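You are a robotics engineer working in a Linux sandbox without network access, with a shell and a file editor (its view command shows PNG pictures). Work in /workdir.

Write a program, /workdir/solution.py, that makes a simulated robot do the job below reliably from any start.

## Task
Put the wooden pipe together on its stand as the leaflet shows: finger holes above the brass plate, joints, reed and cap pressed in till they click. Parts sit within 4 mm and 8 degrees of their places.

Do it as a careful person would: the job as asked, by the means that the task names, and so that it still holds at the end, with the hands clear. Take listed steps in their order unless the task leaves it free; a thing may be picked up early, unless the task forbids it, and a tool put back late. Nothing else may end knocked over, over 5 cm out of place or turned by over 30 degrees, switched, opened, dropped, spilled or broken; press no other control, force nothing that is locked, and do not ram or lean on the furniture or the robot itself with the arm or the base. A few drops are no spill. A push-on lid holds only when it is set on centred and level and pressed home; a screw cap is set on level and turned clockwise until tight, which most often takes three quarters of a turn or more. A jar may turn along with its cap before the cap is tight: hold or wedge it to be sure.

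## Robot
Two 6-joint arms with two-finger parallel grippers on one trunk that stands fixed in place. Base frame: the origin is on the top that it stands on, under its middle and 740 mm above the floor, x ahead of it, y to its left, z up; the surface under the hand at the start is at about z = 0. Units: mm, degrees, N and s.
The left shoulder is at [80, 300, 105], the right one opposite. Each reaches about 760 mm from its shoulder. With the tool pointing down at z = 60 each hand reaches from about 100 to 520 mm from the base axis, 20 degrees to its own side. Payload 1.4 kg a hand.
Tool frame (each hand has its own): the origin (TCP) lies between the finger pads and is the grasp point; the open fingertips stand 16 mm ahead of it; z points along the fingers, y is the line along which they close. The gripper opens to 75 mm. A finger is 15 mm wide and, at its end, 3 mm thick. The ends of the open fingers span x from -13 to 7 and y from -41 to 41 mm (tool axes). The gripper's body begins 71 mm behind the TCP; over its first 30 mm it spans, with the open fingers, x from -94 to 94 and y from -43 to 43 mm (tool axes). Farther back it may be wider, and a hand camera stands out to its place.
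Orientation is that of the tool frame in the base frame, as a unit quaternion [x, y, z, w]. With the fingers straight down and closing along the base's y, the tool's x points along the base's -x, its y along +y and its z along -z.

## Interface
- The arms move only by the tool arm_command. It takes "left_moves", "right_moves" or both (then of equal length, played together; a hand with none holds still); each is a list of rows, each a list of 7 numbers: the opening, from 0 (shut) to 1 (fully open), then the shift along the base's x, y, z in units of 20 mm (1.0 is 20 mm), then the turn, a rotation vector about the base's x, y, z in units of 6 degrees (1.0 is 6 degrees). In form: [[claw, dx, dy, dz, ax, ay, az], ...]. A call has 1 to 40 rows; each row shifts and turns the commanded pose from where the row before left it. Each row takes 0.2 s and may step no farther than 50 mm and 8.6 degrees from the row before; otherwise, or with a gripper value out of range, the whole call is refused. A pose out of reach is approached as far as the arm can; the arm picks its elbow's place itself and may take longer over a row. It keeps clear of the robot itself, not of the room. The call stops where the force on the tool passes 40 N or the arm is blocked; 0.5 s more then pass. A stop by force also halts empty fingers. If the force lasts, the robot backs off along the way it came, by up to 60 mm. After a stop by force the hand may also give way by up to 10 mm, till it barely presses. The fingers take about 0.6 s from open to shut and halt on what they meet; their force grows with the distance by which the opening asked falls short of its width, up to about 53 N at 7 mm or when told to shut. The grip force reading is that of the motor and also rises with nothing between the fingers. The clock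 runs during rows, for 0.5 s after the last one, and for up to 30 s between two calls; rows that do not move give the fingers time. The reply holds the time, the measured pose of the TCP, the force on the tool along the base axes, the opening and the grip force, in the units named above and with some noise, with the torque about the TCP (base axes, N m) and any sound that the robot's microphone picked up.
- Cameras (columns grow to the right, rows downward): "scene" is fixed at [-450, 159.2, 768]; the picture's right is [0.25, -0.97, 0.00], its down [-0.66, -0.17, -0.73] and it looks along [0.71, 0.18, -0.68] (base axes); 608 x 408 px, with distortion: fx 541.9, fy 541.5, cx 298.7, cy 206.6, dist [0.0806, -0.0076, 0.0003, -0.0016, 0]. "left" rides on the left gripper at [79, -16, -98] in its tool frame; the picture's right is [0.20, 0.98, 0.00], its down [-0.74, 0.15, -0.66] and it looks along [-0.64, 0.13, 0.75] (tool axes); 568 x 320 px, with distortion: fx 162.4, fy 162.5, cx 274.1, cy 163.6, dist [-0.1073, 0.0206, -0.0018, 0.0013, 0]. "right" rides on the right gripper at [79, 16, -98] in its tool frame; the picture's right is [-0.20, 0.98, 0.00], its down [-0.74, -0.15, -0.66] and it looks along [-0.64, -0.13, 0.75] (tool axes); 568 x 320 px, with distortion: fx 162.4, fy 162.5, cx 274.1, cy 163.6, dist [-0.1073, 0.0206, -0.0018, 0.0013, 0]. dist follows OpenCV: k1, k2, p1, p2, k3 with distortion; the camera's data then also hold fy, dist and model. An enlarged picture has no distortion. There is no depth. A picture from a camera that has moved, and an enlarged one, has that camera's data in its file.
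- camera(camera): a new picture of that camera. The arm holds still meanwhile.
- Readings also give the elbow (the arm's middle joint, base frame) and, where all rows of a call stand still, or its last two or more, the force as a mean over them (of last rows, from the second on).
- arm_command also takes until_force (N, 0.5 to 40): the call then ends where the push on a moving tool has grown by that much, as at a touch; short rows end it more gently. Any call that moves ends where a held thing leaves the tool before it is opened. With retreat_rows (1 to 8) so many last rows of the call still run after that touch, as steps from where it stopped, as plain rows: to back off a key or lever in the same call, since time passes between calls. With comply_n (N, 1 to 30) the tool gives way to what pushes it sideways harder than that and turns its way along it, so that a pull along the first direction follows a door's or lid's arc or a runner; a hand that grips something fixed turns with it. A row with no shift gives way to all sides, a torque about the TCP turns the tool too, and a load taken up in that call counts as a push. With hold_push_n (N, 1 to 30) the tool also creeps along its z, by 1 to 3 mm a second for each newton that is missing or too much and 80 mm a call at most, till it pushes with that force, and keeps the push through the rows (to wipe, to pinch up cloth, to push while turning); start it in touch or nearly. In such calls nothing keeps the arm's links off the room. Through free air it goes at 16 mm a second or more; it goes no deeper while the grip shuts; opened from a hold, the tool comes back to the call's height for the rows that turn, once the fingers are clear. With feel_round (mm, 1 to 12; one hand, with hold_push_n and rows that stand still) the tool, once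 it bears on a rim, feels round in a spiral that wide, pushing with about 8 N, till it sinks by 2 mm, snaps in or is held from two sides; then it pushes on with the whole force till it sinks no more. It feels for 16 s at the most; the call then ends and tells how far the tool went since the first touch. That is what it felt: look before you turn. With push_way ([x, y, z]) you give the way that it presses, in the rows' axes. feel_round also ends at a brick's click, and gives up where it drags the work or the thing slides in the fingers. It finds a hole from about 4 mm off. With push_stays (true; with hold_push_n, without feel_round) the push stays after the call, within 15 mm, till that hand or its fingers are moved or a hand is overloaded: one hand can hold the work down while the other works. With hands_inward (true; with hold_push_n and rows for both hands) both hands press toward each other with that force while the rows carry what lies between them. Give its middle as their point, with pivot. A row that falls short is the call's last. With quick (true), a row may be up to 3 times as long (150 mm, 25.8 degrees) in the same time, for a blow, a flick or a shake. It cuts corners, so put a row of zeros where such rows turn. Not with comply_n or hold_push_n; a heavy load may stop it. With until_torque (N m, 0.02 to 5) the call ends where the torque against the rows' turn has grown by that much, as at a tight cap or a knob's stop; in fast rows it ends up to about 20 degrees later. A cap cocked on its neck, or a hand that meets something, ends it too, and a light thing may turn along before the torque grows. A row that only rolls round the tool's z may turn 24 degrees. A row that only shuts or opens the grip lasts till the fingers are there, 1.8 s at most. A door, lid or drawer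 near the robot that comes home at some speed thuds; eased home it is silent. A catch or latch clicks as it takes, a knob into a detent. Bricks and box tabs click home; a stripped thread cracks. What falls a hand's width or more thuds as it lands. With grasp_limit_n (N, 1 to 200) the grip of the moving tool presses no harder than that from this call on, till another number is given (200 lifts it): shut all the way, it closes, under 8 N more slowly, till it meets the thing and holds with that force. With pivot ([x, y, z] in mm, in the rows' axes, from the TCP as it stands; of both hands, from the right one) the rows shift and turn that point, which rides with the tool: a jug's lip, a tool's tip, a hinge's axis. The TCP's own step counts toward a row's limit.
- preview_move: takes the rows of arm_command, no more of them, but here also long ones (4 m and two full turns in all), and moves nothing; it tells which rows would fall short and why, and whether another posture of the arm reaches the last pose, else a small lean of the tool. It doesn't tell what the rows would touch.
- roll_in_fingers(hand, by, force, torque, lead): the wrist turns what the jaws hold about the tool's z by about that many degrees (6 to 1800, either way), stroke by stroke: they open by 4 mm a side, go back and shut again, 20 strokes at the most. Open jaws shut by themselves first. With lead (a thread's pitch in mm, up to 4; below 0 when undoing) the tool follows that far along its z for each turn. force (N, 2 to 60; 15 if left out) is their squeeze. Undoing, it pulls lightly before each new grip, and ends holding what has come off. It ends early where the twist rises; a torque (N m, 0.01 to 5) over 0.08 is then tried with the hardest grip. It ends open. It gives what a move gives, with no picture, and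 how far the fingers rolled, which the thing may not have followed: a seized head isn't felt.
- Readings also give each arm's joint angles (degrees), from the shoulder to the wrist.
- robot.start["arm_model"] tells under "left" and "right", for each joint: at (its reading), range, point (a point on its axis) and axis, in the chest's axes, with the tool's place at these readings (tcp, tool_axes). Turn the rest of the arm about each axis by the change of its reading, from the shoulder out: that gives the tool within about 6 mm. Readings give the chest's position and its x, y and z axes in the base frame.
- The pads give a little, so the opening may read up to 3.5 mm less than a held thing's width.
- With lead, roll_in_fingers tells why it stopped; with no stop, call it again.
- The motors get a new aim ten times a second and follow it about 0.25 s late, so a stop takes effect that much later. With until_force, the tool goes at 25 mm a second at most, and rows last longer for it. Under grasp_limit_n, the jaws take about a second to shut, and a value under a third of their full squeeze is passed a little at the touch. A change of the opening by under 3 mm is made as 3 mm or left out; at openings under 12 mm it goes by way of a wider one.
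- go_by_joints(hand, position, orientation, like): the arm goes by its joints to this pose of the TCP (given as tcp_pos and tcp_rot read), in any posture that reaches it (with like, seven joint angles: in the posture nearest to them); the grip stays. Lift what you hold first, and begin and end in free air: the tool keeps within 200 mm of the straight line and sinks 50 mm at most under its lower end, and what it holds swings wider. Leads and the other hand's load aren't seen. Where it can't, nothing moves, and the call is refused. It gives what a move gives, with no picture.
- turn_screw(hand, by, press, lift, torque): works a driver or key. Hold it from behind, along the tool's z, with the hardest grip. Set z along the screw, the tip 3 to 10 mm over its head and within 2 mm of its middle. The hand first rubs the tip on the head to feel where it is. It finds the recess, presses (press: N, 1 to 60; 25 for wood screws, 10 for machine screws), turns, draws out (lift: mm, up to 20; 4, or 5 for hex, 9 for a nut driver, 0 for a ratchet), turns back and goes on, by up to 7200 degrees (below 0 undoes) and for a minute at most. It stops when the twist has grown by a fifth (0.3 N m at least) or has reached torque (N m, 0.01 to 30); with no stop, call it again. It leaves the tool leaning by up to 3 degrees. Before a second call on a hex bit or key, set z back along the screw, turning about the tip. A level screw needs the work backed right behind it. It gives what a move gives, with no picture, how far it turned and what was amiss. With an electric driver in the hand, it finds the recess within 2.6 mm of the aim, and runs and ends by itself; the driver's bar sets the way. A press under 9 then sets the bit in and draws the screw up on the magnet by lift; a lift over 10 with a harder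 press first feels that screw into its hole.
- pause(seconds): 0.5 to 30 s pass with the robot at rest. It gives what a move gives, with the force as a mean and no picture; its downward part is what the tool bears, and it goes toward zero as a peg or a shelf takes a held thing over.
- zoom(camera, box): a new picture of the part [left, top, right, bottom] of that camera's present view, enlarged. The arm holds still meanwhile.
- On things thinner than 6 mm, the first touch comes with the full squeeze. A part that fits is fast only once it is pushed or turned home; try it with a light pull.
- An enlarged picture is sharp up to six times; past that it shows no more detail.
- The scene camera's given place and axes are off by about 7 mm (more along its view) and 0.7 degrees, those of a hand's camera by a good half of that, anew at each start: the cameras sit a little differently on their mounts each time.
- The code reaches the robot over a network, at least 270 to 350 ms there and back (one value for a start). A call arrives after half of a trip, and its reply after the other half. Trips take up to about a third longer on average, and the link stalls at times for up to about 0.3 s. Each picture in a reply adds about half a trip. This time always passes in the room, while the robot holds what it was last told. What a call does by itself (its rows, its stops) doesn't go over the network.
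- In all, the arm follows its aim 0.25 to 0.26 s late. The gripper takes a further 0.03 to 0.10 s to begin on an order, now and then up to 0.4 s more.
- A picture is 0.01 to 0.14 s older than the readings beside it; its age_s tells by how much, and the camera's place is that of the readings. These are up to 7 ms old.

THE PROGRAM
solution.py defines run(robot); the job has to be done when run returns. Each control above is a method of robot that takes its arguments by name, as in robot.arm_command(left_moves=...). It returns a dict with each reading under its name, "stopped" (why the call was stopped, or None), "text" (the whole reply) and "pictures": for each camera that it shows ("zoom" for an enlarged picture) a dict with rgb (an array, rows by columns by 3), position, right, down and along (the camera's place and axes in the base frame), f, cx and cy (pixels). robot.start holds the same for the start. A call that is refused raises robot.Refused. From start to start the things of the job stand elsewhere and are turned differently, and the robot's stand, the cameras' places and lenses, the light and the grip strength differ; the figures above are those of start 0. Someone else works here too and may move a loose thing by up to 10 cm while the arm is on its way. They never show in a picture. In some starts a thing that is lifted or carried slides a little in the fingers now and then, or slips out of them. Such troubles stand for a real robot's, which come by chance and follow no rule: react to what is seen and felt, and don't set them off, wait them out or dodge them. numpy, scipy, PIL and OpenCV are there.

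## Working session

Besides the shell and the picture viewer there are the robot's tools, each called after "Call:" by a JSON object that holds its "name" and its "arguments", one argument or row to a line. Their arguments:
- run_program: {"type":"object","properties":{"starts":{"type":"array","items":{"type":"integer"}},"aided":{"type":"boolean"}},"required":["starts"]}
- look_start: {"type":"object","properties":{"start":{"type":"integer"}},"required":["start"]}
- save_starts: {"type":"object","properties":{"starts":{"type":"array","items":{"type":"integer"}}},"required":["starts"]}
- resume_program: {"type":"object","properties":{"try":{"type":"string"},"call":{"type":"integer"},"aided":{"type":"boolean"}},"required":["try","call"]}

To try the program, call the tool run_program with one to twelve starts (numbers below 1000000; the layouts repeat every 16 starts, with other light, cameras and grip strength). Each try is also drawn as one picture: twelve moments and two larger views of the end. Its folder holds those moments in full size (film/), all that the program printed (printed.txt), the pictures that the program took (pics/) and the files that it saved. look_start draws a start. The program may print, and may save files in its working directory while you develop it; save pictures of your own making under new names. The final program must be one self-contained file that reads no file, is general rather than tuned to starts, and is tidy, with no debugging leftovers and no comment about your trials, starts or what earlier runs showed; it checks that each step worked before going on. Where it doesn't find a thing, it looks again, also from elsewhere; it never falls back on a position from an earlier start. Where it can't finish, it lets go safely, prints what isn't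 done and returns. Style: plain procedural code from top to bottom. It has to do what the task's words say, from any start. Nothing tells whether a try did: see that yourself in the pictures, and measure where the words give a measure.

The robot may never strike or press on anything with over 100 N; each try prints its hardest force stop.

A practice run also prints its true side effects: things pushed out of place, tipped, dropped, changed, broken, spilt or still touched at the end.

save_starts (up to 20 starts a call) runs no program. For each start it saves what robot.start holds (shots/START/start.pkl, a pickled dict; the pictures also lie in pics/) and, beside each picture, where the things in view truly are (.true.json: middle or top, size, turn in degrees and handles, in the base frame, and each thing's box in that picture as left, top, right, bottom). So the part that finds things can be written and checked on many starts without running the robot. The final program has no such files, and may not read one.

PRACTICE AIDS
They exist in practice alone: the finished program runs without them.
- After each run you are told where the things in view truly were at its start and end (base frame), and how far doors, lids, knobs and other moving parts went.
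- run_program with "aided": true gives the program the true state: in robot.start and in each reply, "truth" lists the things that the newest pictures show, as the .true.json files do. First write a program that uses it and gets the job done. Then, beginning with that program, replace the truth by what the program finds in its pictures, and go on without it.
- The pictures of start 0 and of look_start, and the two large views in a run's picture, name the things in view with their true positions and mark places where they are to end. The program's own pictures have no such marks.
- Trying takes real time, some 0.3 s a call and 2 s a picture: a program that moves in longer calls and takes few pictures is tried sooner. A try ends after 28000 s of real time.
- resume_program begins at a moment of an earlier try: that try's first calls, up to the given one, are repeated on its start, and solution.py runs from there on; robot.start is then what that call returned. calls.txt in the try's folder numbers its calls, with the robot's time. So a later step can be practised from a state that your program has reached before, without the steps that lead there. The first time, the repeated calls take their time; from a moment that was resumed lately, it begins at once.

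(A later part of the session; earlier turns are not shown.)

```bash
cd /workdir; cat src/h_*.py src/i_*.py src/j_*.py
```

```text
# ---------------------------------------------------------------- keeping clear

MAST = [lathe((0, 0), (50, 0), (50, 110), (0, 110)),
        block(np.r_[ring(28, 100), ring(150, 700) - [105, 0, 0]])]
PEDESTAL = [lathe((0, -105), (45, -105), (45, 40), (0, 40)), block(mirrored((40, 105, -105), (40, 105, -47)))]
EASEL = [block(np.r_[on_board([-212, 212], [0, 300], 2), patch([-212, 212], [100], [0, 262])]),
         block(patch([-2000, 2000], [130, 900], [-50, 1500]))]  # and the wall behind it
TIPS = np.tile(FINGER[:, 2] > -12, 2)


def room(solids, T, balls):
    """The gap between each ball and the nearest of these solids."""
    at = (balls[..., :3] - T[:3, 3]) @ T[:3, :3]
    gaps = [np.full(at.shape[:-1], np.inf)]
    for solid in solids:
        if "walls" in solid:
            side = np.stack([np.hypot(at[..., 0], at[..., 1]), at[..., 2]], -1)
            gaps.append((side @ solid["walls"][:, :2].T + solid["walls"][:, 2]).max(-1))
        elif "planes" in solid:
            gaps.append((at @ solid["planes"][:, :3].T + solid["planes"][:, 3]).max(-1))
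    return np.min(gaps, 0) - balls[..., 3]


def room_about(w, balls, but=()):
    """The gap between each ball and the things on the table, the mast and the other arm."""
    gaps = room([*MAST, w.idle_box], shift(*w.errors[BASE][:3]), balls)
    standing = {name: place_of(w, name) for name in w.things if not spot_of(w, name).held}
    for name, T in {**w.lost, **standing}.items():
        form = SHAPES[name]
        if name == "leaflet":
            gaps = np.minimum(gaps, room(EASEL, T, balls))
        elif name not in but:
            near = np.linalg.norm(balls[..., :3] - carry(T, [form.middle])[0], axis=-1) < form.size + balls[..., 3] + 40
            gaps[near] = np.minimum(gaps[near], room(form.solids, T, balls[near]))
    return gaps


def room_from_arm(chain, balls):
    """The gap between each ball and the arm's own pedestal and upper arm."""
    at = (balls[..., :3] - chain[:, 1, None, :3, 3]) @ chain[:, 1, :3, :3]
    at[..., 2] -= np.clip(at[..., 2], 0, 240)
    from_upper_arm = np.linalg.norm(at, axis=-1) - 42 - balls[..., 3]
    return np.minimum(room(PEDESTAL, shift(*chain[0, 0, :3, 3]), balls), from_upper_arm)


def clearance(w, joints, opening):
    """For a row of postures, the room of the fingertips and of all the rest."""
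    chain, read = true_frames(w, joints), frames(joints, w.base)
    parts = [finger_balls(opening)]
    for name in w.things:
        if spot_of(w, name).held:
            corners = carry(spot_of(w, name).pose, SHAPES[name].corners)
            parts.append(np.c_[corners, np.ones(len(corners))])
    balls = np.concatenate([placed(chain[:, -1], np.concatenate(parts)), body_balls(w, chain)], 1)
    gaps = room_about(w, balls)
    upper, hand = len(UPPER_ARM), len(UPPER_ARM) + len(FOREARM)
    gaps[:, :-upper] = np.minimum(gaps[:, :-upper], balls[:, :-upper, 2] - balls[:, :-upper, 3] - w.floor)
    own = np.minimum(room_from_arm(chain, balls[:, :-hand]).min(1) + 8,
                     2 * room_from_arm(read, placed(read[:, -1], np.r_[parts[0], GRIPPER])).min(1))
    tips = np.r_[TIPS, np.zeros(gaps.shape[1] - len(TIPS), bool)]
    return gaps[:, tips].min(1), np.min([gaps[:, ~tips].min(1), own, wrist_radius(joints) / 3 - 8], 0)


def route(w, goal, margin):
    """Postures from the present one to goal that keep clear, by a lazily checked road map; or None."""
    ends = np.array([w.joints, goal])
    weights = np.array([1, 1, 0.8, 0.5, 0.4, 0.25])
    tight = np.minimum(*clearance(w, ends, w.opening)) - 1

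    def free(joints):
        away = np.linalg.norm((joints[:, None] - ends) * weights, axis=2)
        return np.minimum(*clearance(w, joints, w.opening)) > np.minimum(margin, (tight + margin / 10 * away).min(1))

    def free_line(a, b):
        return free(np.linspace(a, b, int(np.linalg.norm((b - a) * weights) / 1.5) + 3)[1:-1]).all()

    if free_line(*ends):
        return list(ends)
    share = np.clip(w.random.uniform(-0.4, 1.4, (400, 1)), 0, 1)
    tools = true_tool(w, ends[0] + share * (ends[1] - ends[0]))
    lifts = w.random.normal([0, 0, 90, 0, 0, 0], [50, 50, 60, 10, 10, 10], (400, 6))
    lifted = joints_for(w, moved(tools, lifts * w.random.uniform(0.3, 1.2, (400, 1))))
    tucked = (ends[0] + share * (ends[1] - ends[0])) * [1, 0.3, 0.3, 0.3, 0.5, 1] + [0, -20, 55, 30, 0, 0]
    nodes = np.r_[lifted, tucked + w.random.normal(0, 15, (400, 6))]
    nodes = w.random.permutation(nodes[leeway(nodes) > 2])
    nodes = np.r_[ends, nodes[free(nodes)][:150]]
    costs = np.linalg.norm((nodes[:, None] - nodes) * weights, axis=2) ** 1.5 + 25
    checked = set()
    for _ in range(400):
        came_from = dijkstra(costs, indices=0, return_predecessors=True)[1]
        if came_from[1] < 0:
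            break
        path = [1]
        while path[0]:
            path.insert(0, came_from[path[0]])
        for a, b in zip(path, path[1:]):
            if (a, b) not in checked and not free_line(nodes[a], nodes[b]):
                costs[a, b] = costs[b, a] = 0
                break
            checked.add((a, b))
        else:
            kept = [0]
            while kept[-1] < len(path) - 1:
                i = kept[-1]
                kept.append(next(j for j in range(len(path) - 1, i, -1)
                                 if j == i + 1 or free_line(nodes[path[i]], nodes[path[j]])))
            return [nodes[path[i]] for i in kept]
    return None
# ---------------------------------------------------------------- moving

MOST_LEAD = np.array([9, 9, 9, 2.5, 2.5, 2.5])  # how far the aim may lie off to make up for friction


def tool_read(reply, hand):
    return pose(Rotation.from_quat(reply[hand + "_tcp_rot"]).as_matrix(), reply[hand + "_tcp_pos"])


def take_reading(w, reply):
    w.read = tool_read(reply, w.hand)
    w.joints = solve_joints(w.read, w.base)
    w.opening, w.force = reply[w.hand + "_width"], np.array(reply[w.hand + "_ft_force"])
    w.slipped |= "left the tool" in reply["text"]
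    if any(sound in reply["text"].partition("heard")[2] for sound in ("snap", "click")):
        w.clicked.add(w.part)
    for line in reply["text"].split("\n"):  #DEV
        if line and not line.startswith(("left", "right", "chest", "t:", "stops so")): dbg('TEXT', line[:200])  #DEV


def as_read(w, joints):
    return frames(joints, w.base)[..., -1, :, :]


def lag(w):
    return np.clip(gap(w.aimed, w.read), -MOST_LEAD, MOST_LEAD)


def strain(w, aimed):
    """How far an aim lies from the tool. Past 1 the robot drops it between two calls."""
    return (np.linalg.norm(gap(aimed, w.read).reshape(2, 3), axis=1) / [100, 25]).max()


def rows_for(w, aims, stride):
    """Rows that lead the commanded pose through these poses."""
    rows = []
    for before, after in zip([w.aimed, *aims], aims):
        step = gap(after, before)
        count = int(max(np.linalg.norm(step[:3]) / stride, np.linalg.norm(step[3:]) / 8)) + 1
        rows += [[w.claw, *(step[:3] / 20 / count).tolist(), *(step[3:] / 6 / count).tolist()]] * count
    return rows


def command(w, postures, stride=45, lead=np.zeros(6), **options):
    """Moves through joint postures; false if the arm was stopped or fell short."""
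    if not np.isfinite(postures).all():
        return False
    aims = moved(as_read(w, np.array(postures)), lead)
    rows, w.aimed = rows_for(w, aims, stride), aims[-1]
    for first in range(0, len(rows), 40):
        reply = w.robot.arm_command(**{w.hand + "_moves": rows[first:first + 40]}, **options)
        take_reading(w, reply)
        if reply["stopped"] or "out of reach" in reply["text"]:
            break
    else:
        if strain(w, w.aimed) < 0.98:
            return True
    w.aimed = w.read
    return False


def in_reach(w, postures):
    """Whether the robot, which keeps clear of itself, would follow these postures."""
    rows = rows_for(w, as_read(w, np.array(postures)), 45)
    return "fall short" not in w.robot.preview_move(**{w.hand + "_moves": rows[:40]})["text"]


def set_fingers(w, opening, **options):
    w.claw = float(np.clip(opening / 75, 0, 1))
    command(w, [w.joints] * 2, lead=gap(w.aimed, as_read(w, w.joints)), **options)
    w.slipped = False


def travel(w, goal):
    """Goes to a posture by a clear way; false if there is none or the arm does not get there."""
    if leeway(goal) < 0:
        return False
    for margin in w.margin * np.array([1, 0.7, 0.4]):
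        path = route(w, goal, margin)
        if path is None:
            continue
        postures = []
        for a, b in zip(path, path[1:]):
            tools = as_read(w, np.linspace(a, b, 9))
            steps = gap(tools[1:], tools[:-1]).reshape(8, 2, 3)
            count = int(np.linalg.norm(steps, axis=2).max(0) @ [8 / 40, 8 / 14] * (w.margin / margin) ** 0.5) + 2
            share = np.linspace(0, 1, count + 1)[1:, None]
            postures += list(a + (b - a) * (share + share * share * (3 - 2 * share)) / 2)
        if in_reach(w, postures):
            done = command(w, postures)
            if wrist_radius(np.array(path)).min() < 80:  # the hand creeps on after passing near the arm's axis
                take_reading(w, w.robot.pause(seconds=2))
            if done and strain(w, w.aimed) < 0.3:
                return True
            break
    if strain(w, w.aimed) >= 0.3:
        w.aimed = w.read
    if not w.slipped:
        w.refused.append(goal)
    return False


def straight(w, tool, stride=8, **options):
    """Moves the tool straight to a true pose."""
    start = true_tool(w, w.joints)
    step = gap(tool, start)
    count = int(max(np.linalg.norm(step[:3]) / stride, np.linalg.norm(step[3:]) / 4)) + 1
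    postures = joints_for(w, moved(start, np.linspace(0, 1, count + 1)[1:, None] * step))
    return leeway(postures).min() > -1 and command(w, postures, lead=0.8 * lag(w), **options)


def home_in(w, tool, tolerance=0.7, tries=4):
    """Takes out what friction leaves between the tool and its goal."""
    goal = joints_for(w, tool)
    wish = as_read(w, goal)
    for _ in range(tries):
        if np.linalg.norm(gap(wish, w.read)[:3]) < tolerance:
            break
        command(w, [goal], lead=np.clip(gap(w.aimed, wish) + 0.7 * gap(wish, w.read), -MOST_LEAD, MOST_LEAD))


def go_exactly(w, tool, stride=8, tolerance=0.7):
    """Goes straight and exactly to a tool pose; false if it does not get there."""
    done = straight(w, tool, stride)
    if done:
        home_in(w, tool, tolerance)
    return done and np.linalg.norm(gap(tool, true_tool(w, w.joints))[:3]) < 5


def torques(w, joints):
    """N m at each joint for a newton that the tool pushes down."""
    chain = frames(joints, w.base)
    return -np.degrees(joint_twists(chain, chain[..., -1, :3, 3])[..., Z, :]) / 1000
# ---------------------------------------------------------------- looking

ON_TABLE = (60, 60, 0.3, 0.4, 0.4, 30)
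FALLEN = (60, 60, 2, 5, 5, 30)
IN_HAND = (3, 0.4, 3, 1, 5, 1)
ON_PIPE = (3, 3, 3, 2, 2, 5)
WIDE_VIEW = np.array([[-1.1, -1.05, 1], [1.1, -1.05, 1], [-1.1, 0.1, 1], [1.1, 0.1, 1]])


def picture(w, points=None, camera=None):
    """An enlarged picture round some points, by default from the hand and of the table before it."""
    camera = camera or w.hand
    lens = w.lenses[camera]
    size = np.array(lens["rgb"].shape[1::-1], float)
    if points is None and camera == "scene":
        box = [0, 0, *size]
    else:
        rays = WIDE_VIEW if points is None else carry(inverse(camera_of(w, w.joints, camera != "scene")), points)
        rays = np.clip(rays[:, :2] / np.maximum(rays[:, 2:], 1), -1.5, 1.5)
        square = (rays ** 2).sum(1, keepdims=True)
        uv = rays * (1 + square * (lens["dist"][0] + square * lens["dist"][1])) * lens["f"] + [lens["cx"], lens["cy"]]
        half = size / 2 * np.clip(((np.ptp(uv, axis=0) + 12 * (points is not None)) / size).max(), 1 / 6, 0.75)
        centre = np.clip((uv.min(0) + uv.max(0)) / 2, half, size - half)
        box = [*(centre - half), *(centre + half)]
    reply = w.robot.zoom(camera=camera, box=[round(float(v), 1) for v in box])
    return read_picture(w, reply["pictures"]["zoom"], camera != "scene")


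def corners_of(w, name, border=0):
    corners = carry(place_of(w, name), SHAPES[name].corners)
    return corners + border * unit(corners - corners.mean(0))


def middle_of(w, name):
    return carry(place_of(w, name), [SHAPES[name].middle])[0]


def record(w, name, fit):
    fit.spot = w.things[name]
    spot_of(w, name).views += 1
    w.sightings.append(fit)


def refind(w, pic, name, expected, spread):
    """Fits a thing whose place in the picture is unsure, from where its colours fit best; or None."""
    guesses = moved(expected, w.random.multivariate_normal(np.zeros(6), 2 * spread, 2000))
    best = np.argsort(-colour_match(pic, name, guesses))[:6]
    fit = max((fit_outline(w, pic, name, guess, spread, farthest=12) for guess in guesses[best]), key=quality)
    return fit if quality(fit) > 1 and fit.share > 0.5 and colour_match(pic, name, fit.seen) > 0.3 else None


def observe(w, pic):
    """Refines the estimate with the known things that show, and gives their names."""
    seen = []
    for name in 2 * sorted(w.things, key=lambda name: (name == "leaflet", name != "stand", -SHAPES[name].size)):
        expected, spread = expect(w, pic, spot_of(w, name))
        points, _, share = shown_edges(w, pic, name, expected)
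        if name in seen or share < 0.25 or SHAPES[name].size * pic.focal < 12 * np.linalg.norm(expected[:3, 3]):
            continue
        if swim(pic, expected, spread, carry(expected, points).mean(0)) < (35 if name == "leaflet" else 14):
            fit = fit_outline(w, pic, name, expected, spread)
        else:
            fit = refind(w, pic, name, expected, spread) if name not in ("leaflet", "rack") else None
        if quality(fit) > 0.8:
            record(w, name, fit)
            seen.append(name)
            adjust(w)
    return seen


def best_of(fits, least):
    fits = [fit for fit in fits if fit and fit.colour > 0.2 and fit.merit > least]
    return max(fits, key=lambda fit: fit.merit, default=None)


def leaning(name):
    """Ways in which a part may lean on something or lie across it."""
    tilted = turn(Y, np.arange(22, 160, 27))
    return shift(0, 0, 8 - carry(tilted, SHAPES[name].corners)[..., 2].min(1)) @ tilted


def discover(w, pic, names, askew=False):
    """Notes those of the named things that are found in a picture. What was handled may have fallen anywhere."""
    centre, radius = (w.base[:3, 3], 640) if pic.by_hand else (np.array([300, 0, 0]), 750)
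    for name in sorted(set(names) - set(w.things), key=lambda name: -SHAPES[name].size):
        fallen = name in w.handled and name in STEPS
        rests = SHAPES[name].rests[name in RACKED:None if fallen else 1]
        fits = [seek(w, pic, name, rests, centre, radius)]
        for under in set(TOPS) & set(w.things):
            raised = [shift(0, 0, TOPS[under]) @ rest for rest in rests if fallen]
            if under == "rack" and name in RACKED:
                raised.append(SHAPES[name].rests[0])
            fits.append(seek(w, pic, name, raised, middle_of(w, under), 70, [under]))
        for f in filter(None, fits): dbg('seek', name, f.merit, f.score, f.grain, f.colour, f.share, f.pose)  #DEV
        fit = best_of(fits, 1.15 if name in RACKED else 1.3)
        if askew and fallen and not fit:
            fits = [seek(w, pic, name, leaning(name), centre, radius, [*TOPS, "leaflet"], askew=True)]
            for f in filter(None, fits): dbg('askew', name, f.merit, f.score, f.grain, f.colour, f.share, f.pose)  #DEV
            fit = best_of(fits, 1.6 if SHAPES[name].size > 40 else 1.75)
        if fit:
            note(w, name, fit.pose, FALLEN if fallen else ON_TABLE)
            record(w, name, fit)
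            adjust(w)


def in_view(w, joints, target):
    """Whether neither a thing nor the arm itself stands between the hand's camera and a point."""
    line = np.c_[np.linspace(camera_of(w, joints)[:3, 3], target, 16)[:-1], np.full(15, 12)]
    apart = np.linalg.norm(line[:, :3] - target, axis=1) > 70
    gaps = np.r_[room_about(w, line[apart]), room_from_arm(true_frames(w, joints[None]), line[None])[0]]
    return (gaps > 0).all()


def go_look(w, target, distance, merit):
    """Brings the hand's camera about that far from a point, to the best place by merit(joints, camera)."""
    count, draw = 4000, w.random.uniform
    azimuth = bearing(target - w.base[:3, 3]) + draw(-110, 110, count)
    tools = aim(azimuth, draw(0, 80, count)) @ turn(Z, draw(-70, 70, count))
    rays = unit(np.c_[draw(-0.7, 0.7, count), draw(-0.65, -0.3, count), np.ones(count)])
    tools[:, :3, 3] = target - carry(tools @ w.mount, (rays * distance * draw(0.9, 1.3, (count, 1)))[:, None])[:, 0]
    joints = joints_for(w, tools)
    joints = joints[(leeway(joints) > 5) & (wrist_radius(joints) > 85)]
    if not len(joints):
        return False
    score = merit(joints, camera_of(w, joints)[:, :3, 3]) - 0.002 * np.abs(joints - w.joints).sum(1)
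    order, tries = np.argsort(-score), 0
    for part in np.array_split(order, len(order) // 100 + 1):
        for k in part[np.minimum(*clearance(w, joints[part], w.opening)) > w.margin + 3]:
            if in_view(w, joints[k], target):
                if travel(w, joints[k]):
                    return True
                tries += 1
                if tries > 4:
                    return False
    return False


def news(w, name):
    """Merit of a view: how unsure the thing's pose in it is."""
    spot = spot_of(w, name)

    def merit(joints, _):
        by_errors, by_pose = predict(w, joints, True, spot.pose, False)[1:]
        by_errors = by_errors - by_pose @ spot.coupling
        weight = np.diag([3, 3, 1, 2, 2, 2])
        return np.linalg.slogdet(np.eye(6) + weight @ by_errors @ w.spread @ flip(by_errors) @ weight)[1] / 2

    return merit


def from_side(target, azimuth, elevation):
    """Merit of a view: how near it is to a direction."""
    wish = (turn(Z, azimuth) @ turn(Y, -elevation))[:3, 0]
    return lambda _, eyes: 4 * unit(eyes - target) @ wish


def search(w, names, centre, width, views):
    """Looks over the table, most of all within width of centre, till the named things are found."""
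    cells = patch(*(np.arange(c - 620, c + 621, 40) for c in w.base[:2, 3]), 0)
    distance = np.linalg.norm(cells[:, :2] - w.base[:2, 3], axis=1)
    clear = room_about(w, np.c_[cells, np.zeros(len(cells))], SHAPES) > 0
    cells = cells[(distance < 620) & (distance > 70) & clear]
    need = 1 / (1 + (np.linalg.norm(cells[:, :2] - centre[:2], axis=1) / width) ** 4)
    nearby = np.linalg.norm(cells[:, None] - cells, axis=2) < 110
    for view in range(views):
        missing = set(names) - set(w.things)
        if not missing:
            break
        k = np.argmax(nearby @ need)
        target = middle_of(w, "rack") if "rack" in w.things and missing <= set(RACKED) - w.handled else cells[k]
        need[nearby[k]] *= 0.7
        if go_look(w, target, 280, from_side(target, w.random.uniform(0, 360), 75)):
            pic = picture(w)
            observe(w, pic)
            discover(w, pic, missing, askew=view > 2)
            at = carry(inverse(camera_of(w, pic.joints)), cells)
            shown = within(pic, pixels(pic, at), 15) * sample(free_pixels(w, pic), pixels(pic, at))
            need *= 1 - 0.85 * shown * (np.linalg.norm(at, axis=1) < 430)
    return set(names) <= set(w.things)


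def calibrate(w):
    """Looks at the stand from postures that tell most about the arm; false if it too often fails to show."""
    pics = []
    for _ in range(12):
        if len(pics) < 8 and go_look(w, middle_of(w, "stand"), 260, news(w, "stand")):
            pic = picture(w)
            if "stand" in observe(w, pic):
                pics.append(pic)
            discover(w, pic, SHAPES)
    choose_twin(w, "stand", pics)
    return len(pics) > 5
```

```bash
cd /workdir; cat src/k_*.py src/l_*.py src/z_*.py
```

```text
# ---------------------------------------------------------------- looking closely

def quality(fit):
    return fit.score + fit.grain if fit and fit.count > 20 else 0


def loose_fit(w, pic, name, T):
    spot = spot_of(w, name)
    slack = np.minimum(spot.slack, [5, 5, 5, 10, 10, 10])
    return fit_outline(w, pic, name, *expect(w, pic, new_spot(name, T, slack, spot.held)))


def recheck(w, pic, name):
    """Finds a thing again that may have shifted a little; false if it does not show there."""
    spot = spot_of(w, name)
    expected, spread = expect(w, pic, spot)
    near, far = fit_outline(w, pic, name, expected, spread), loose_fit(w, pic, name, spot.pose)
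    fit = far if quality(far) > quality(near) + 0.1 else near
    if quality(fit) < 0.8:
        dbg('recheck', name, 'hand' if pic.by_hand else 'scene', 'FAIL', quality(near), quality(far), fit and fit.count)  #DEV
        return False
    miss = fit.offset - gap(expected, fit.about)
    surprise = miss @ np.linalg.solve(spread + np.linalg.inv(fit.information), miss)
    before = place_of(w, name)  #DEV
    if surprise > 20:
        note(w, name, spot.pose, spot.slack, spot.held)
    record(w, name, fit)
    adjust(w)
    dbg('recheck', name, 'hand' if pic.by_hand else 'scene', quality(near), quality(far), fit.count, 'surprise', surprise, gap(place_of(w, name), before))  #DEV
    return True


def check(w, names, points=None):
    """Looks at things with the hand's camera and, if it can, the scene's; true if each shows in one."""
    seen = set()
    for name in names[:1] if points is not None else names:
        region = corners_of(w, name, 8) if points is None else points
        for camera in (w.hand, "scene"):
            eye = camera_of(w, w.joints, camera != "scene")
            lens = w.lenses[camera]
            at = carry(inverse(eye), region)
            inside = (np.abs(at[:, :2]) < at[:, 2:] * [lens["cx"], lens["cy"]] / lens["f"]).all(1)
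            if camera != "scene" or np.mean(inside & in_sight(w, name, region, eye[:3, 3], w.joints, w.opening)) > 0.2:
                pic = picture(w, region, camera)
                seen |= {other for other in ([name] if points is None else names) if recheck(w, pic, other)}
    return seen >= set(names)


def choose_twin(w, name, pics):
    """Settles which way round a nearly symmetric thing is."""
    if name not in TWINS or not pics:
        return
    spot = spot_of(w, name)
    fits = [[loose_fit(w, pic, name, spot.pose @ twin) for pic in pics] for twin in TWINS[name]]
    merits = [sum(quality(fit) + colour_match(pic, name, fit.seen) for fit, pic in zip(row, pics) if fit)
              for row in fits]
    best = int(np.argmax(merits))
    dbg('twins', name, ' '.join('%.2f' % m for m in merits))  #DEV
    if best:
        note(w, name, spot.pose @ TWINS[name][best], spot.slack, spot.held)
        for fit in fits[best]:
            if quality(fit) > 0.8:
                record(w, name, fit)
        adjust(w)


def spin_estimate(w, name, angle):
    spot, spin = spot_of(w, name), turn(Z, angle)
    spot.pose, spot.guess = spot.pose @ spin, spot.guess @ spin
    for fit in w.sightings:
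        if fit.spot == w.things[name]:
            fit.about = fit.about @ spin


def find_holes(w, pic, name):
    """Turns the estimate of a joint to where its finger holes show; false if they don't."""
    fit = fit_outline(w, pic, name, *expect(w, pic, spot_of(w, name)))
    if quality(fit) < 0.8:
        return False
    camera, angles = camera_of(w, pic.joints, pic.by_hand), np.arange(0, 360, 1.0)
    spots = turn(Z, angles[:, None]) @ shift(0, -np.array(HOLES[name])[:, 0], np.array(HOLES[name])[:, 1])
    disc = ring(2.2, 0, 8)[:, [0, 2, 1]]
    points = carry(spots, np.r_[disc, disc / 2, disc / 2 + 7 * UP, disc / 2 - 7 * UP])
    uv = pixels(pic, carry(fit.seen, points.reshape(-1, 3))).reshape(points.shape[:-1] + (2,))
    light = 2 * np.log(sample(pic.tones, uv)[..., 0] + 1)
    contrast = np.minimum(light[..., 16:24].mean(-1), light[..., 24:].mean(-1)) - light[..., :16].mean(-1)
    centres = spots[..., :3, 3]
    facing = (unit(inverse(fit.seen)[:3, 3] - centres) * -spots[..., :3, 1]).sum(-1)
    shown = in_sight(w, name, carry(camera @ fit.seen, centres.reshape(-1, 3)), camera[:3, 3],
                     pic.joints, pic.opening).reshape(facing.shape)
    shown &= (facing > 0.2) & within(pic, uv).all(-1)
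    dark = (contrast * shown).sum(1) / np.maximum(shown.sum(1), 2)
    k = dark.argmax()
    dbg('holes', name, k, dark[k], facing[k].mean(), shown[k].sum())  #DEV
    if dark[k] < 0.6 or facing[k].mean() < 0.35:
        if dark[k] < 0.3 and (shown[0] * facing[0]).mean() > 0.55:
            w.faced.discard(name)
        return False
    around = np.arange(-20, 21)
    angle = k + np.average(around, weights=np.maximum(dark[(k + around) % 360] - 0.6 * dark[k], 0))
    spin_estimate(w, name, angle)
    w.faced.add(name)
    dbg('holes at', wrap(angle), 'yaw', bearing(place_of(w, name)[:3, 0]), 'stand', bearing(place_of(w, "stand")[:3, 0]))  #DEV
    return True


def inspect(w, name, elevation=55):
    """Looks at a thing from two sides; false if it is not where it was."""
    pics, there, azimuth = [], False, bearing(w.base[:3, 3] - middle_of(w, name))
    for side in (-50, 50, 0):
        target = middle_of(w, name)
        if len(pics) < 2 and go_look(w, target, 130 + SHAPES[name].size, from_side(target, azimuth + side, elevation)):
            pic = picture(w, corners_of(w, name, 12))
            if shown_edges(w, pic, name, expect(w, pic, spot_of(w, name))[0])[2] < 0.2:
                continue
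            there = recheck(w, pic, name)
            if there:
                pics.append(pic)
                if name in HOLES and name not in w.faced:
                    find_holes(w, pic, name)
    choose_twin(w, name, pics)
    if name == "reed" and len(pics) == 2:
        w.faced.add(name)
    return there


def forget(w, name):
    """A thing is not where it should be. Till it is found the arm keeps off that place, or the table under the hand."""
    w.lost[name] = shift(0, 0, -middle_of(w, name)[2] * spot_of(w, name).held) @ place_of(w, name)
    w.faced.discard(name)
    del w.things[name]
# ---------------------------------------------------------------- grasping

AZIMUTHS = np.arange(5, 360, 10)
BACK, SPARE = 45, 16  # the fingers come from so far back, so much wider than the part


def tip_height(grips):
    tips = placed(grips, FINGER[FINGER[:, 2] > -12])
    return (tips[..., 2] - tips[..., 3]).min(-1)


def grasps(name, spins):
    """Tool poses in a part's frame: a row for each direction round it, a column for each style."""
    tilt, way, roll = grid(np.arange(0, 151, 7.5), np.arange(len(HOLDS[name].ways)), [0, 180])
    height, x, z, lowest = HOLDS[name].ways[way].T
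    styles = shift(0, 0, height) @ aim(0, tilt) @ turn(Z, roll) @ shift(-x, 0, -z)
    return turn(Z, np.asarray(spins)[:, None]) @ shift(0, 0, np.clip(lowest - tip_height(styles), 0, 4.5)) @ styles


def steady(grips):
    """Whether the fingers can press the reed in: high enough, and 15 degrees off its flat side, where it can't roll."""
    return (np.abs(np.abs(grips[..., 1, 1]) - np.cos(np.radians(15))) < 0.01) & (tip_height(grips) > 15)


def off_blade(grips):
    """Whether the fingers stay under the reed's blade, so that they can't pinch its edges."""
    blade = carry(inverse(grips), stem(31, 43, 4))[..., None, ::2]
    return (np.linalg.norm(blade - FINGER[:, :3:2], axis=-1) > FINGER[:, 3]).all((-1, -2))


def ease(w, name, T, grips, rise, any_side=False):
    """How well the hand can come, take a part at T and rise, for each grasp; -inf where it can't."""
    trial = SimpleNamespace(**{**vars(w), "things": dict(w.things), "spots": list(w.spots)})
    note(trial, name, T, ON_PIPE)
    trial.floor = min(0, corners_of(trial, name)[:, 2].min())  # the table is no higher than what lies on it
    tools = T @ grips
    joints = joints_for(w, np.array([tools, tools @ shift(0, 0, -BACK), shift(0, 0, rise) @ tools]))
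    play = leeway(joints).min(0)
    reached, out = play > 3, np.full(play.shape, -np.inf)
    if reached.any():
        joints = joints[:, reached]
        gaps = clearance(trial, joints.reshape(-1, 6), HOLDS[name].width + SPARE)
        tips, rest = np.reshape(gaps, (2, 3, -1)).min(1)
        cost = 2 * np.exp(-play[reached] / 10) + np.abs(joints[0, :, 4]) / 150
        cost += np.exp(-tips / 2) + 3 * np.exp(-rest / 6)
        for posture in w.refused:
            cost += 2 * np.exp(-np.linalg.norm(joints - posture, axis=2).min(0) / 25)
        least = np.clip(rest[tips > -0.5].max(initial=-99) - 2, -11, 3)  # less room will do where there is no more
        out[reached] = np.where((tips > -0.5) & (rest > least), -cost, -np.inf)
    if name == "reed" and not any_side:
        out -= np.where(steady(grips), 0, np.where(off_blade(grips), 3, np.inf))
    return out


def strength(w, tools):
    """Merit of tool poses for pressing down: the joints give little, and their aims stay in range."""
    joints = joints_for(w, tools)
    give = GIVE * torques(w, joints)
    merit = sum(0.4 * (leeway(joints + force * give) > 0) for force in range(16, 41, 4)) - 2.8
    return merit - np.nan_to_num(np.abs(give).sum(-1))


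def spins_for(T):
    """From where a part can be taken: all round if it stands, else from above."""
    return AZIMUTHS if abs(T[2, 2]) > 0.7 else bearing(-T[2, :3]) + np.array([0, -10, 10, -20, 20])


def holding(w):
    """Whether the fingers are still as wide as when the part was last seen between them."""
    return not w.slipped and abs(w.opening - w.width) < 4


def in_hand(w, name):
    """Looks where the held part is now, also if it has slid far; false if it is not between the fingers."""
    spot = spot_of(w, name)
    if w.slipped or not spot.held:
        return False
    if holding(w) and check(w, [name]):
        return True
    tool = true_tool(w, w.joints)
    slides = np.multiply.outer(np.arange(0, 31, 5), [-tool[2, :3], spot.pose[:3, 2], -spot.pose[:3, 2]])
    guesses = pose(np.eye(3), slides.reshape(-1, 3)) @ spot.pose
    guesses = [T for T in guesses if room(SHAPES[name].solids, T, finger_balls(0)).min() < 0]
    pic = picture(w, corners_of(w, name, 30))
    fits = [loose_fit(w, pic, name, T) for T in guesses]
    best = max(fits, key=quality)
    dbg('slid', w.opening, *[quality(fit) for fit in fits])  #DEV
    if quality(best) > 1:
        note(w, name, guesses[fits.index(best)], IN_HAND, held=True)
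        record(w, name, best)
        adjust(w)
        w.width = w.opening
    return holding(w)


def take(w, name, grip):
    """Closes the fingers on a part, after a last look; false if it has moved or is not between them."""
    before = place_of(w, name)
    set_fingers(w, HOLDS[name].width + SPARE)
    if not travel(w, joints_for(w, before @ grip @ shift(0, 0, -BACK))) or not check(w, [name]):
        return False
    tool = place_of(w, name) @ grip
    if np.abs(gap(tool, before @ grip)).max() > 8:
        return False
    if straight(w, tool @ shift(0, 0, -BACK + 12)) and go_exactly(w, tool):
        set_fingers(w, 0, grasp_limit_n=HOLDS[name].squeeze)
        dbg('gripped', w.opening, gap(true_tool(w, w.joints), tool))  #DEV
        if -5 < w.opening - HOLDS[name].width < 3:
            w.width = w.opening
            held = inverse(true_tool(w, w.joints)) @ place_of(w, name)
            note(w, name, shift(0, -carry(held, [UP * HOLDS[name].height])[0, 1], 0) @ held, IN_HAND, held=True)
            w.handled.add(name)
            return True
    w.refused.append(joints_for(w, tool))
    back_off(w, name)
    return False


def back_off(w, name):
    set_fingers(w, HOLDS[name].width + SPARE)
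    straight(w, true_tool(w, w.joints) @ shift(0, 0, -BACK), 6)


def yaw_of(T):
    return bearing(T[..., :3, 0])


def wished_yaw(w, name):
    """The thick joint has to face as the stand does, and what it carries as it does."""
    return yaw_of(place_of(w, "thick joint" if name in RACKED else "stand"))


def facing_error(w, name, yaw):
    """How far a part with that yaw has yet to turn."""
    return wrap(wished_yaw(w, name) - yaw, 180 if name == "reed" else 360)


def place_for(w, name, height, yaw=0):
    """The part upright at a height over the foot of what it goes on."""
    under = place_of(w, STEPS[name].on)
    top = carry(under, [UP * SHAPES[STEPS[name].on].height])[0]
    return shift(*top[:2], under[2, 3] + height) @ turn(Z, yaw)


def room_for(w, name, places):
    corners = SHAPES[name].corners
    return room_about(w, placed(places, np.c_[corners, np.zeros(len(corners))]), [name]).min(-1)


def free_places(w, name, T):
    """The part resting as at T, at clear places between those where things have stood."""
    form, count = SHAPES[name], 400
    corners = w.table[w.random.integers(len(w.table), size=(count, 3))]
    x, y = (w.random.dirichlet([1, 1, 1], count)[..., None] * corners).sum(1).T
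    T = shift(*-carry(T, [form.middle])[0, :2], -carry(T, form.corners)[:, 2].min()) @ T
    places = shift(x, y, 0) @ turn(Z, w.random.uniform(0, 360, count)) @ T
    return places[room_for(w, name, places) > 30]


def plan_carry(w, name):
    """The best grasp, and either the yaw that the part gets on the pipe or a better place to take it from."""
    T, rule = place_of(w, name), STEPS[name]
    spins, upright = spins_for(T), abs(T[2, 2]) > 0.7
    grips = grasps(name, spins)
    taking = ease(w, name, T, grips, 40) - (0 if upright else np.abs(spins - spins[0])[:, None] / 10)
    seated = place_for(w, name, rule.seat, wished_yaw(w, name))
    putting = ease(w, name, seated, grasps(name, AZIMUTHS), rule.entry - rule.seat + 20)
    putting -= 0.4 * np.abs(grips[0, :, 2, 2] + 0.85) + 0.5 * (grips[0, :, 2, 0] > 0.1)
    if rule.clicks and name not in HOLES:
        putting += strength(w, seated @ grasps(name, AZIMUTHS))
    yaws = wished_yaw(w, name) + AZIMUTHS - spins[:, None]
    merit = taking[:, None] + putting
    if name in w.faced and upright:
        errors = np.abs(facing_error(w, name, yaws))[..., None]
        merit -= np.sqrt(errors) / 20 + 0.6 * (errors > 1) * (name in RACKED)
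    i, j, k = np.unravel_index(merit.argmax(), merit.shape)
    dbg('plan', name, merit.max(), 'pick', taking[i, k], 'put', putting[j, k], 'spin', spins[i], 'az', AZIMUTHS[j], 'tilt', np.degrees(np.arccos(-grips[0, k, 2, 2])), 'roll', k % 2 * 180, 'h', HOLDS[name].ways[k // 2 % len(HOLDS[name].ways)], 'feasible', np.isfinite(taking).sum(), np.isfinite(putting).sum())  #DEV
    best, plan = merit.max() + 0.5, None
    if np.isfinite(best):
        plan = SimpleNamespace(grip=grips[i, k], yaw=yaws[i, j], relay=None)
    if best > -4 or (plan and name in RACKED) or not np.isfinite(taking.max()):
        return plan
    usable = np.isfinite(taking)
    for place in free_places(w, name, T)[:8 if upright else 60]:
        onward = (ease(w, name, place, grips if upright else grips[0], 40) + putting.max(0)).max()
        merit = taking[usable] + ease(w, name, place, grips[usable], 40) + onward
        if merit.max() > best:
            best, plan = merit.max(), SimpleNamespace(grip=grips[usable][merit.argmax()], relay=place)
    dbg('relay', best, plan and plan.relay)  #DEV
    return plan


def plan_shove(w, name):
    """A tool pose from which the shut fingers can push a part to where it has more room, and that push; or None."""
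    T, corners, middle = place_of(w, name), corners_of(w, name), middle_of(w, name)
    floor, border = max(0, corners[:, 2].min()), ConvexHull(w.table).equations
    pushes = ring(1, 0, 24)[:, None] * np.arange(0, 141, 10)[:, None]
    places = pose(np.eye(3), pushes) @ T
    passing = np.minimum.accumulate(room_for(w, name, shift(0, 0, 2) @ places), 1)
    outside = ((middle + pushes)[..., :2] @ border[:, :2].T + border[:, 2]).max(-1)
    gain = (np.minimum(room_for(w, name, shift(0, 0, -floor) @ places), 50) - 0.6 * np.maximum(outside, 20)
            - 0.1 * np.linalg.norm(pushes, axis=-1))
    gain = np.where(passing > min(passing[0, 0], 1) - 1.5, gain - gain[0, 0], -np.inf)
    count, draw = 300, w.random.uniform
    for i in np.argsort(-gain.max(1))[:(gain.max(1) > 5).sum()]:
        push = pushes[i, gain[i].argmax()]
        tools = aim(bearing(middle - w.base[:3, 3]) + draw(-180, 180, count), draw(0, 55, count))
        tools = tools @ turn(Z, draw(-180, 180, count)) @ shift(1, 0, -13.5)
        behind = ((middle - corners) @ unit(push)).max() + draw(6, 25, (count, 1))
        tools[:, :2, 3] += (middle - behind * unit(push))[:, :2]
        tools[:, 2, 3] += floor + 2.5 - tip_height(tools)
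        way = np.r_[[40 * UP, 20 * UP], np.linspace(0 * push, push + 20 * unit(push), 6)]
        joints = joints_for(w, pose(np.eye(3), way[:, None]) @ tools)
        tools, joints = (a[..., leeway(joints).min(0) > 3, :] for a in (tools.reshape(-1, 16), joints))
        if len(tools):
            others = SimpleNamespace(**{**vars(w), "things": {key: k for key, k in w.things.items() if key != name}})
            tips, rest = np.min([clearance(w if k < 3 else others, row, 0) for k, row in enumerate(joints)], 0)
            merit = np.where((tips > 0.5) & (rest > 1), np.minimum(rest, 12) - 20 * tools[:, 10], -np.inf)
            if np.isfinite(merit.max()):
                return tools[merit.argmax()].reshape(4, 4), push + 15 * unit(push)
    return None
# ---------------------------------------------------------------- the job

def begin(robot, hand):
    """All that is known at the start, for working with one hand."""
    start, other = robot.start, {"left": "right", "right": "left"}[hand]
    bases = {"left": shift(60, 300, 105), "right": shift(60, -300, 105)}
    w = SimpleNamespace(
        robot=robot, hand=hand, base=bases[hand], aimed=tool_read(start, hand), claw=1.0, lenses=start["pictures"],
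        mount=inverse(tool_read(start, hand)) @ given_pose(start["pictures"][hand]),
        scene=given_pose(start["pictures"]["scene"]), random=np.random.default_rng(0),
        tints=np.zeros((2, len(TINTS), len(TINTS))),  # counts of the table's colours, for the two cameras
        part=None, width=0, slipped=False,  # the part in work, how wide it was when taken, and whether it is gone
        clicked=set(), handled=set(), refused=[],  # parts that clicked or were moved; postures that failed
        floor=120, margin=20)  # the height to stay above, and the room to keep on the way
    take_reading(w, start)
    clear_estimate(w)
    chain = frames(solve_joints(tool_read(start, other), bases[other]), bases[other])
    w.idle = np.r_[placed(chain[-1], finger_balls(75)), body_balls(w, chain)]
    ends = (w.idle[:, :3] - w.idle[:, 3:]).min(0) * [1, 1, 0], (w.idle[:, :3] + w.idle[:, 3:]).max(0)
    w.idle_box = block(patch(*np.transpose(ends)))
    return w


def overview(w):
    """Finds the large things in the scene's picture, and gives the middle of the work place."""
    discover(w, picture(w, camera="scene"), ["leaflet", "stand", "rack", "bell"])
    places = [carry(place_of(w, name), [[0, -300 * (name == "leaflet"), 0]])[0] for name in w.things]
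    return np.mean(places or [w.base[:3, 3] + [250, 0, 0]], axis=0)


def survey(w, centre):
    """Calibrates the arm and finds all things, from high above them at first; false if that fails."""
    straight(w, shift(0, 0, 150 - true_tool(w, w.joints)[2, 3]) @ true_tool(w, w.joints), 15)
    for _ in range(4):
        if search(w, ["leaflet", "stand"], centre, 250, 20) and calibrate(w):
            break
        moving = any(fit.by_hand for fit in w.sightings)
        clear_estimate(w)
        if moving:  # else the arm was held up by something that the scene's picture only seemed to show
            centre = overview(w)
    else:
        return False
    for _ in range(3):
        w.floor = 0 if search(w, SHAPES, centre, 300, 20) else 70
        for name in [name for name in w.things if name != "leaflet" and spot_of(w, name).views < 2]:
            if not inspect(w, name):
                forget(w, name)
                del w.lost[name]
    w.floor, w.margin = 0, 15
    w.table = np.array([middle_of(w, name)[:2] for name in w.things if name != "leaflet"])
    return True


def step_back(w):
    """Lets go of what the hand may still hold, and takes the hand well away from everything."""
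    for name in [name for name in w.things if spot_of(w, name).held]:
        let_go(w, name)
    if "stand" in w.things:
        postures = np.clip(w.random.normal(w.joints, 30, (2000, 6)), LOW + 10, HIGH - 10)
        away = np.linalg.norm((true_tool(w, postures) - place_of(w, "stand"))[:, :2, 3], axis=1)
        merit = (np.minimum(np.minimum(*clearance(w, postures, w.opening)), 60) + np.minimum(away, 180) / 3
                 - np.abs(postures - w.joints).sum(1) / 20)
        for posture in postures[np.argsort(-merit)[:8]]:
            if travel(w, posture):
                break


def run(robot):
    for hand in ("left", "right"):
        w = begin(robot, hand)
        centre = overview(w)
        if centre[1] * w.base[1, 3] > 0:  # the things lie before this hand
            break
    undone = list(STEPS)
    try:
        if survey(w, centre) and make_room(w):
            while undone and fit_part(w, undone[0]):
                undone.pop(0)
            if not undone and not straighten(w):
                undone.append("setting the pipe straight")
    except robot.Refused as refusal:
        print("The robot refused a move:", refusal)
        w.aimed = w.read
    step_back(w)
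    print("Not done: " + ", ".join(undone) + "." if undone else "The pipe is together.")
    return w  #DEV
```

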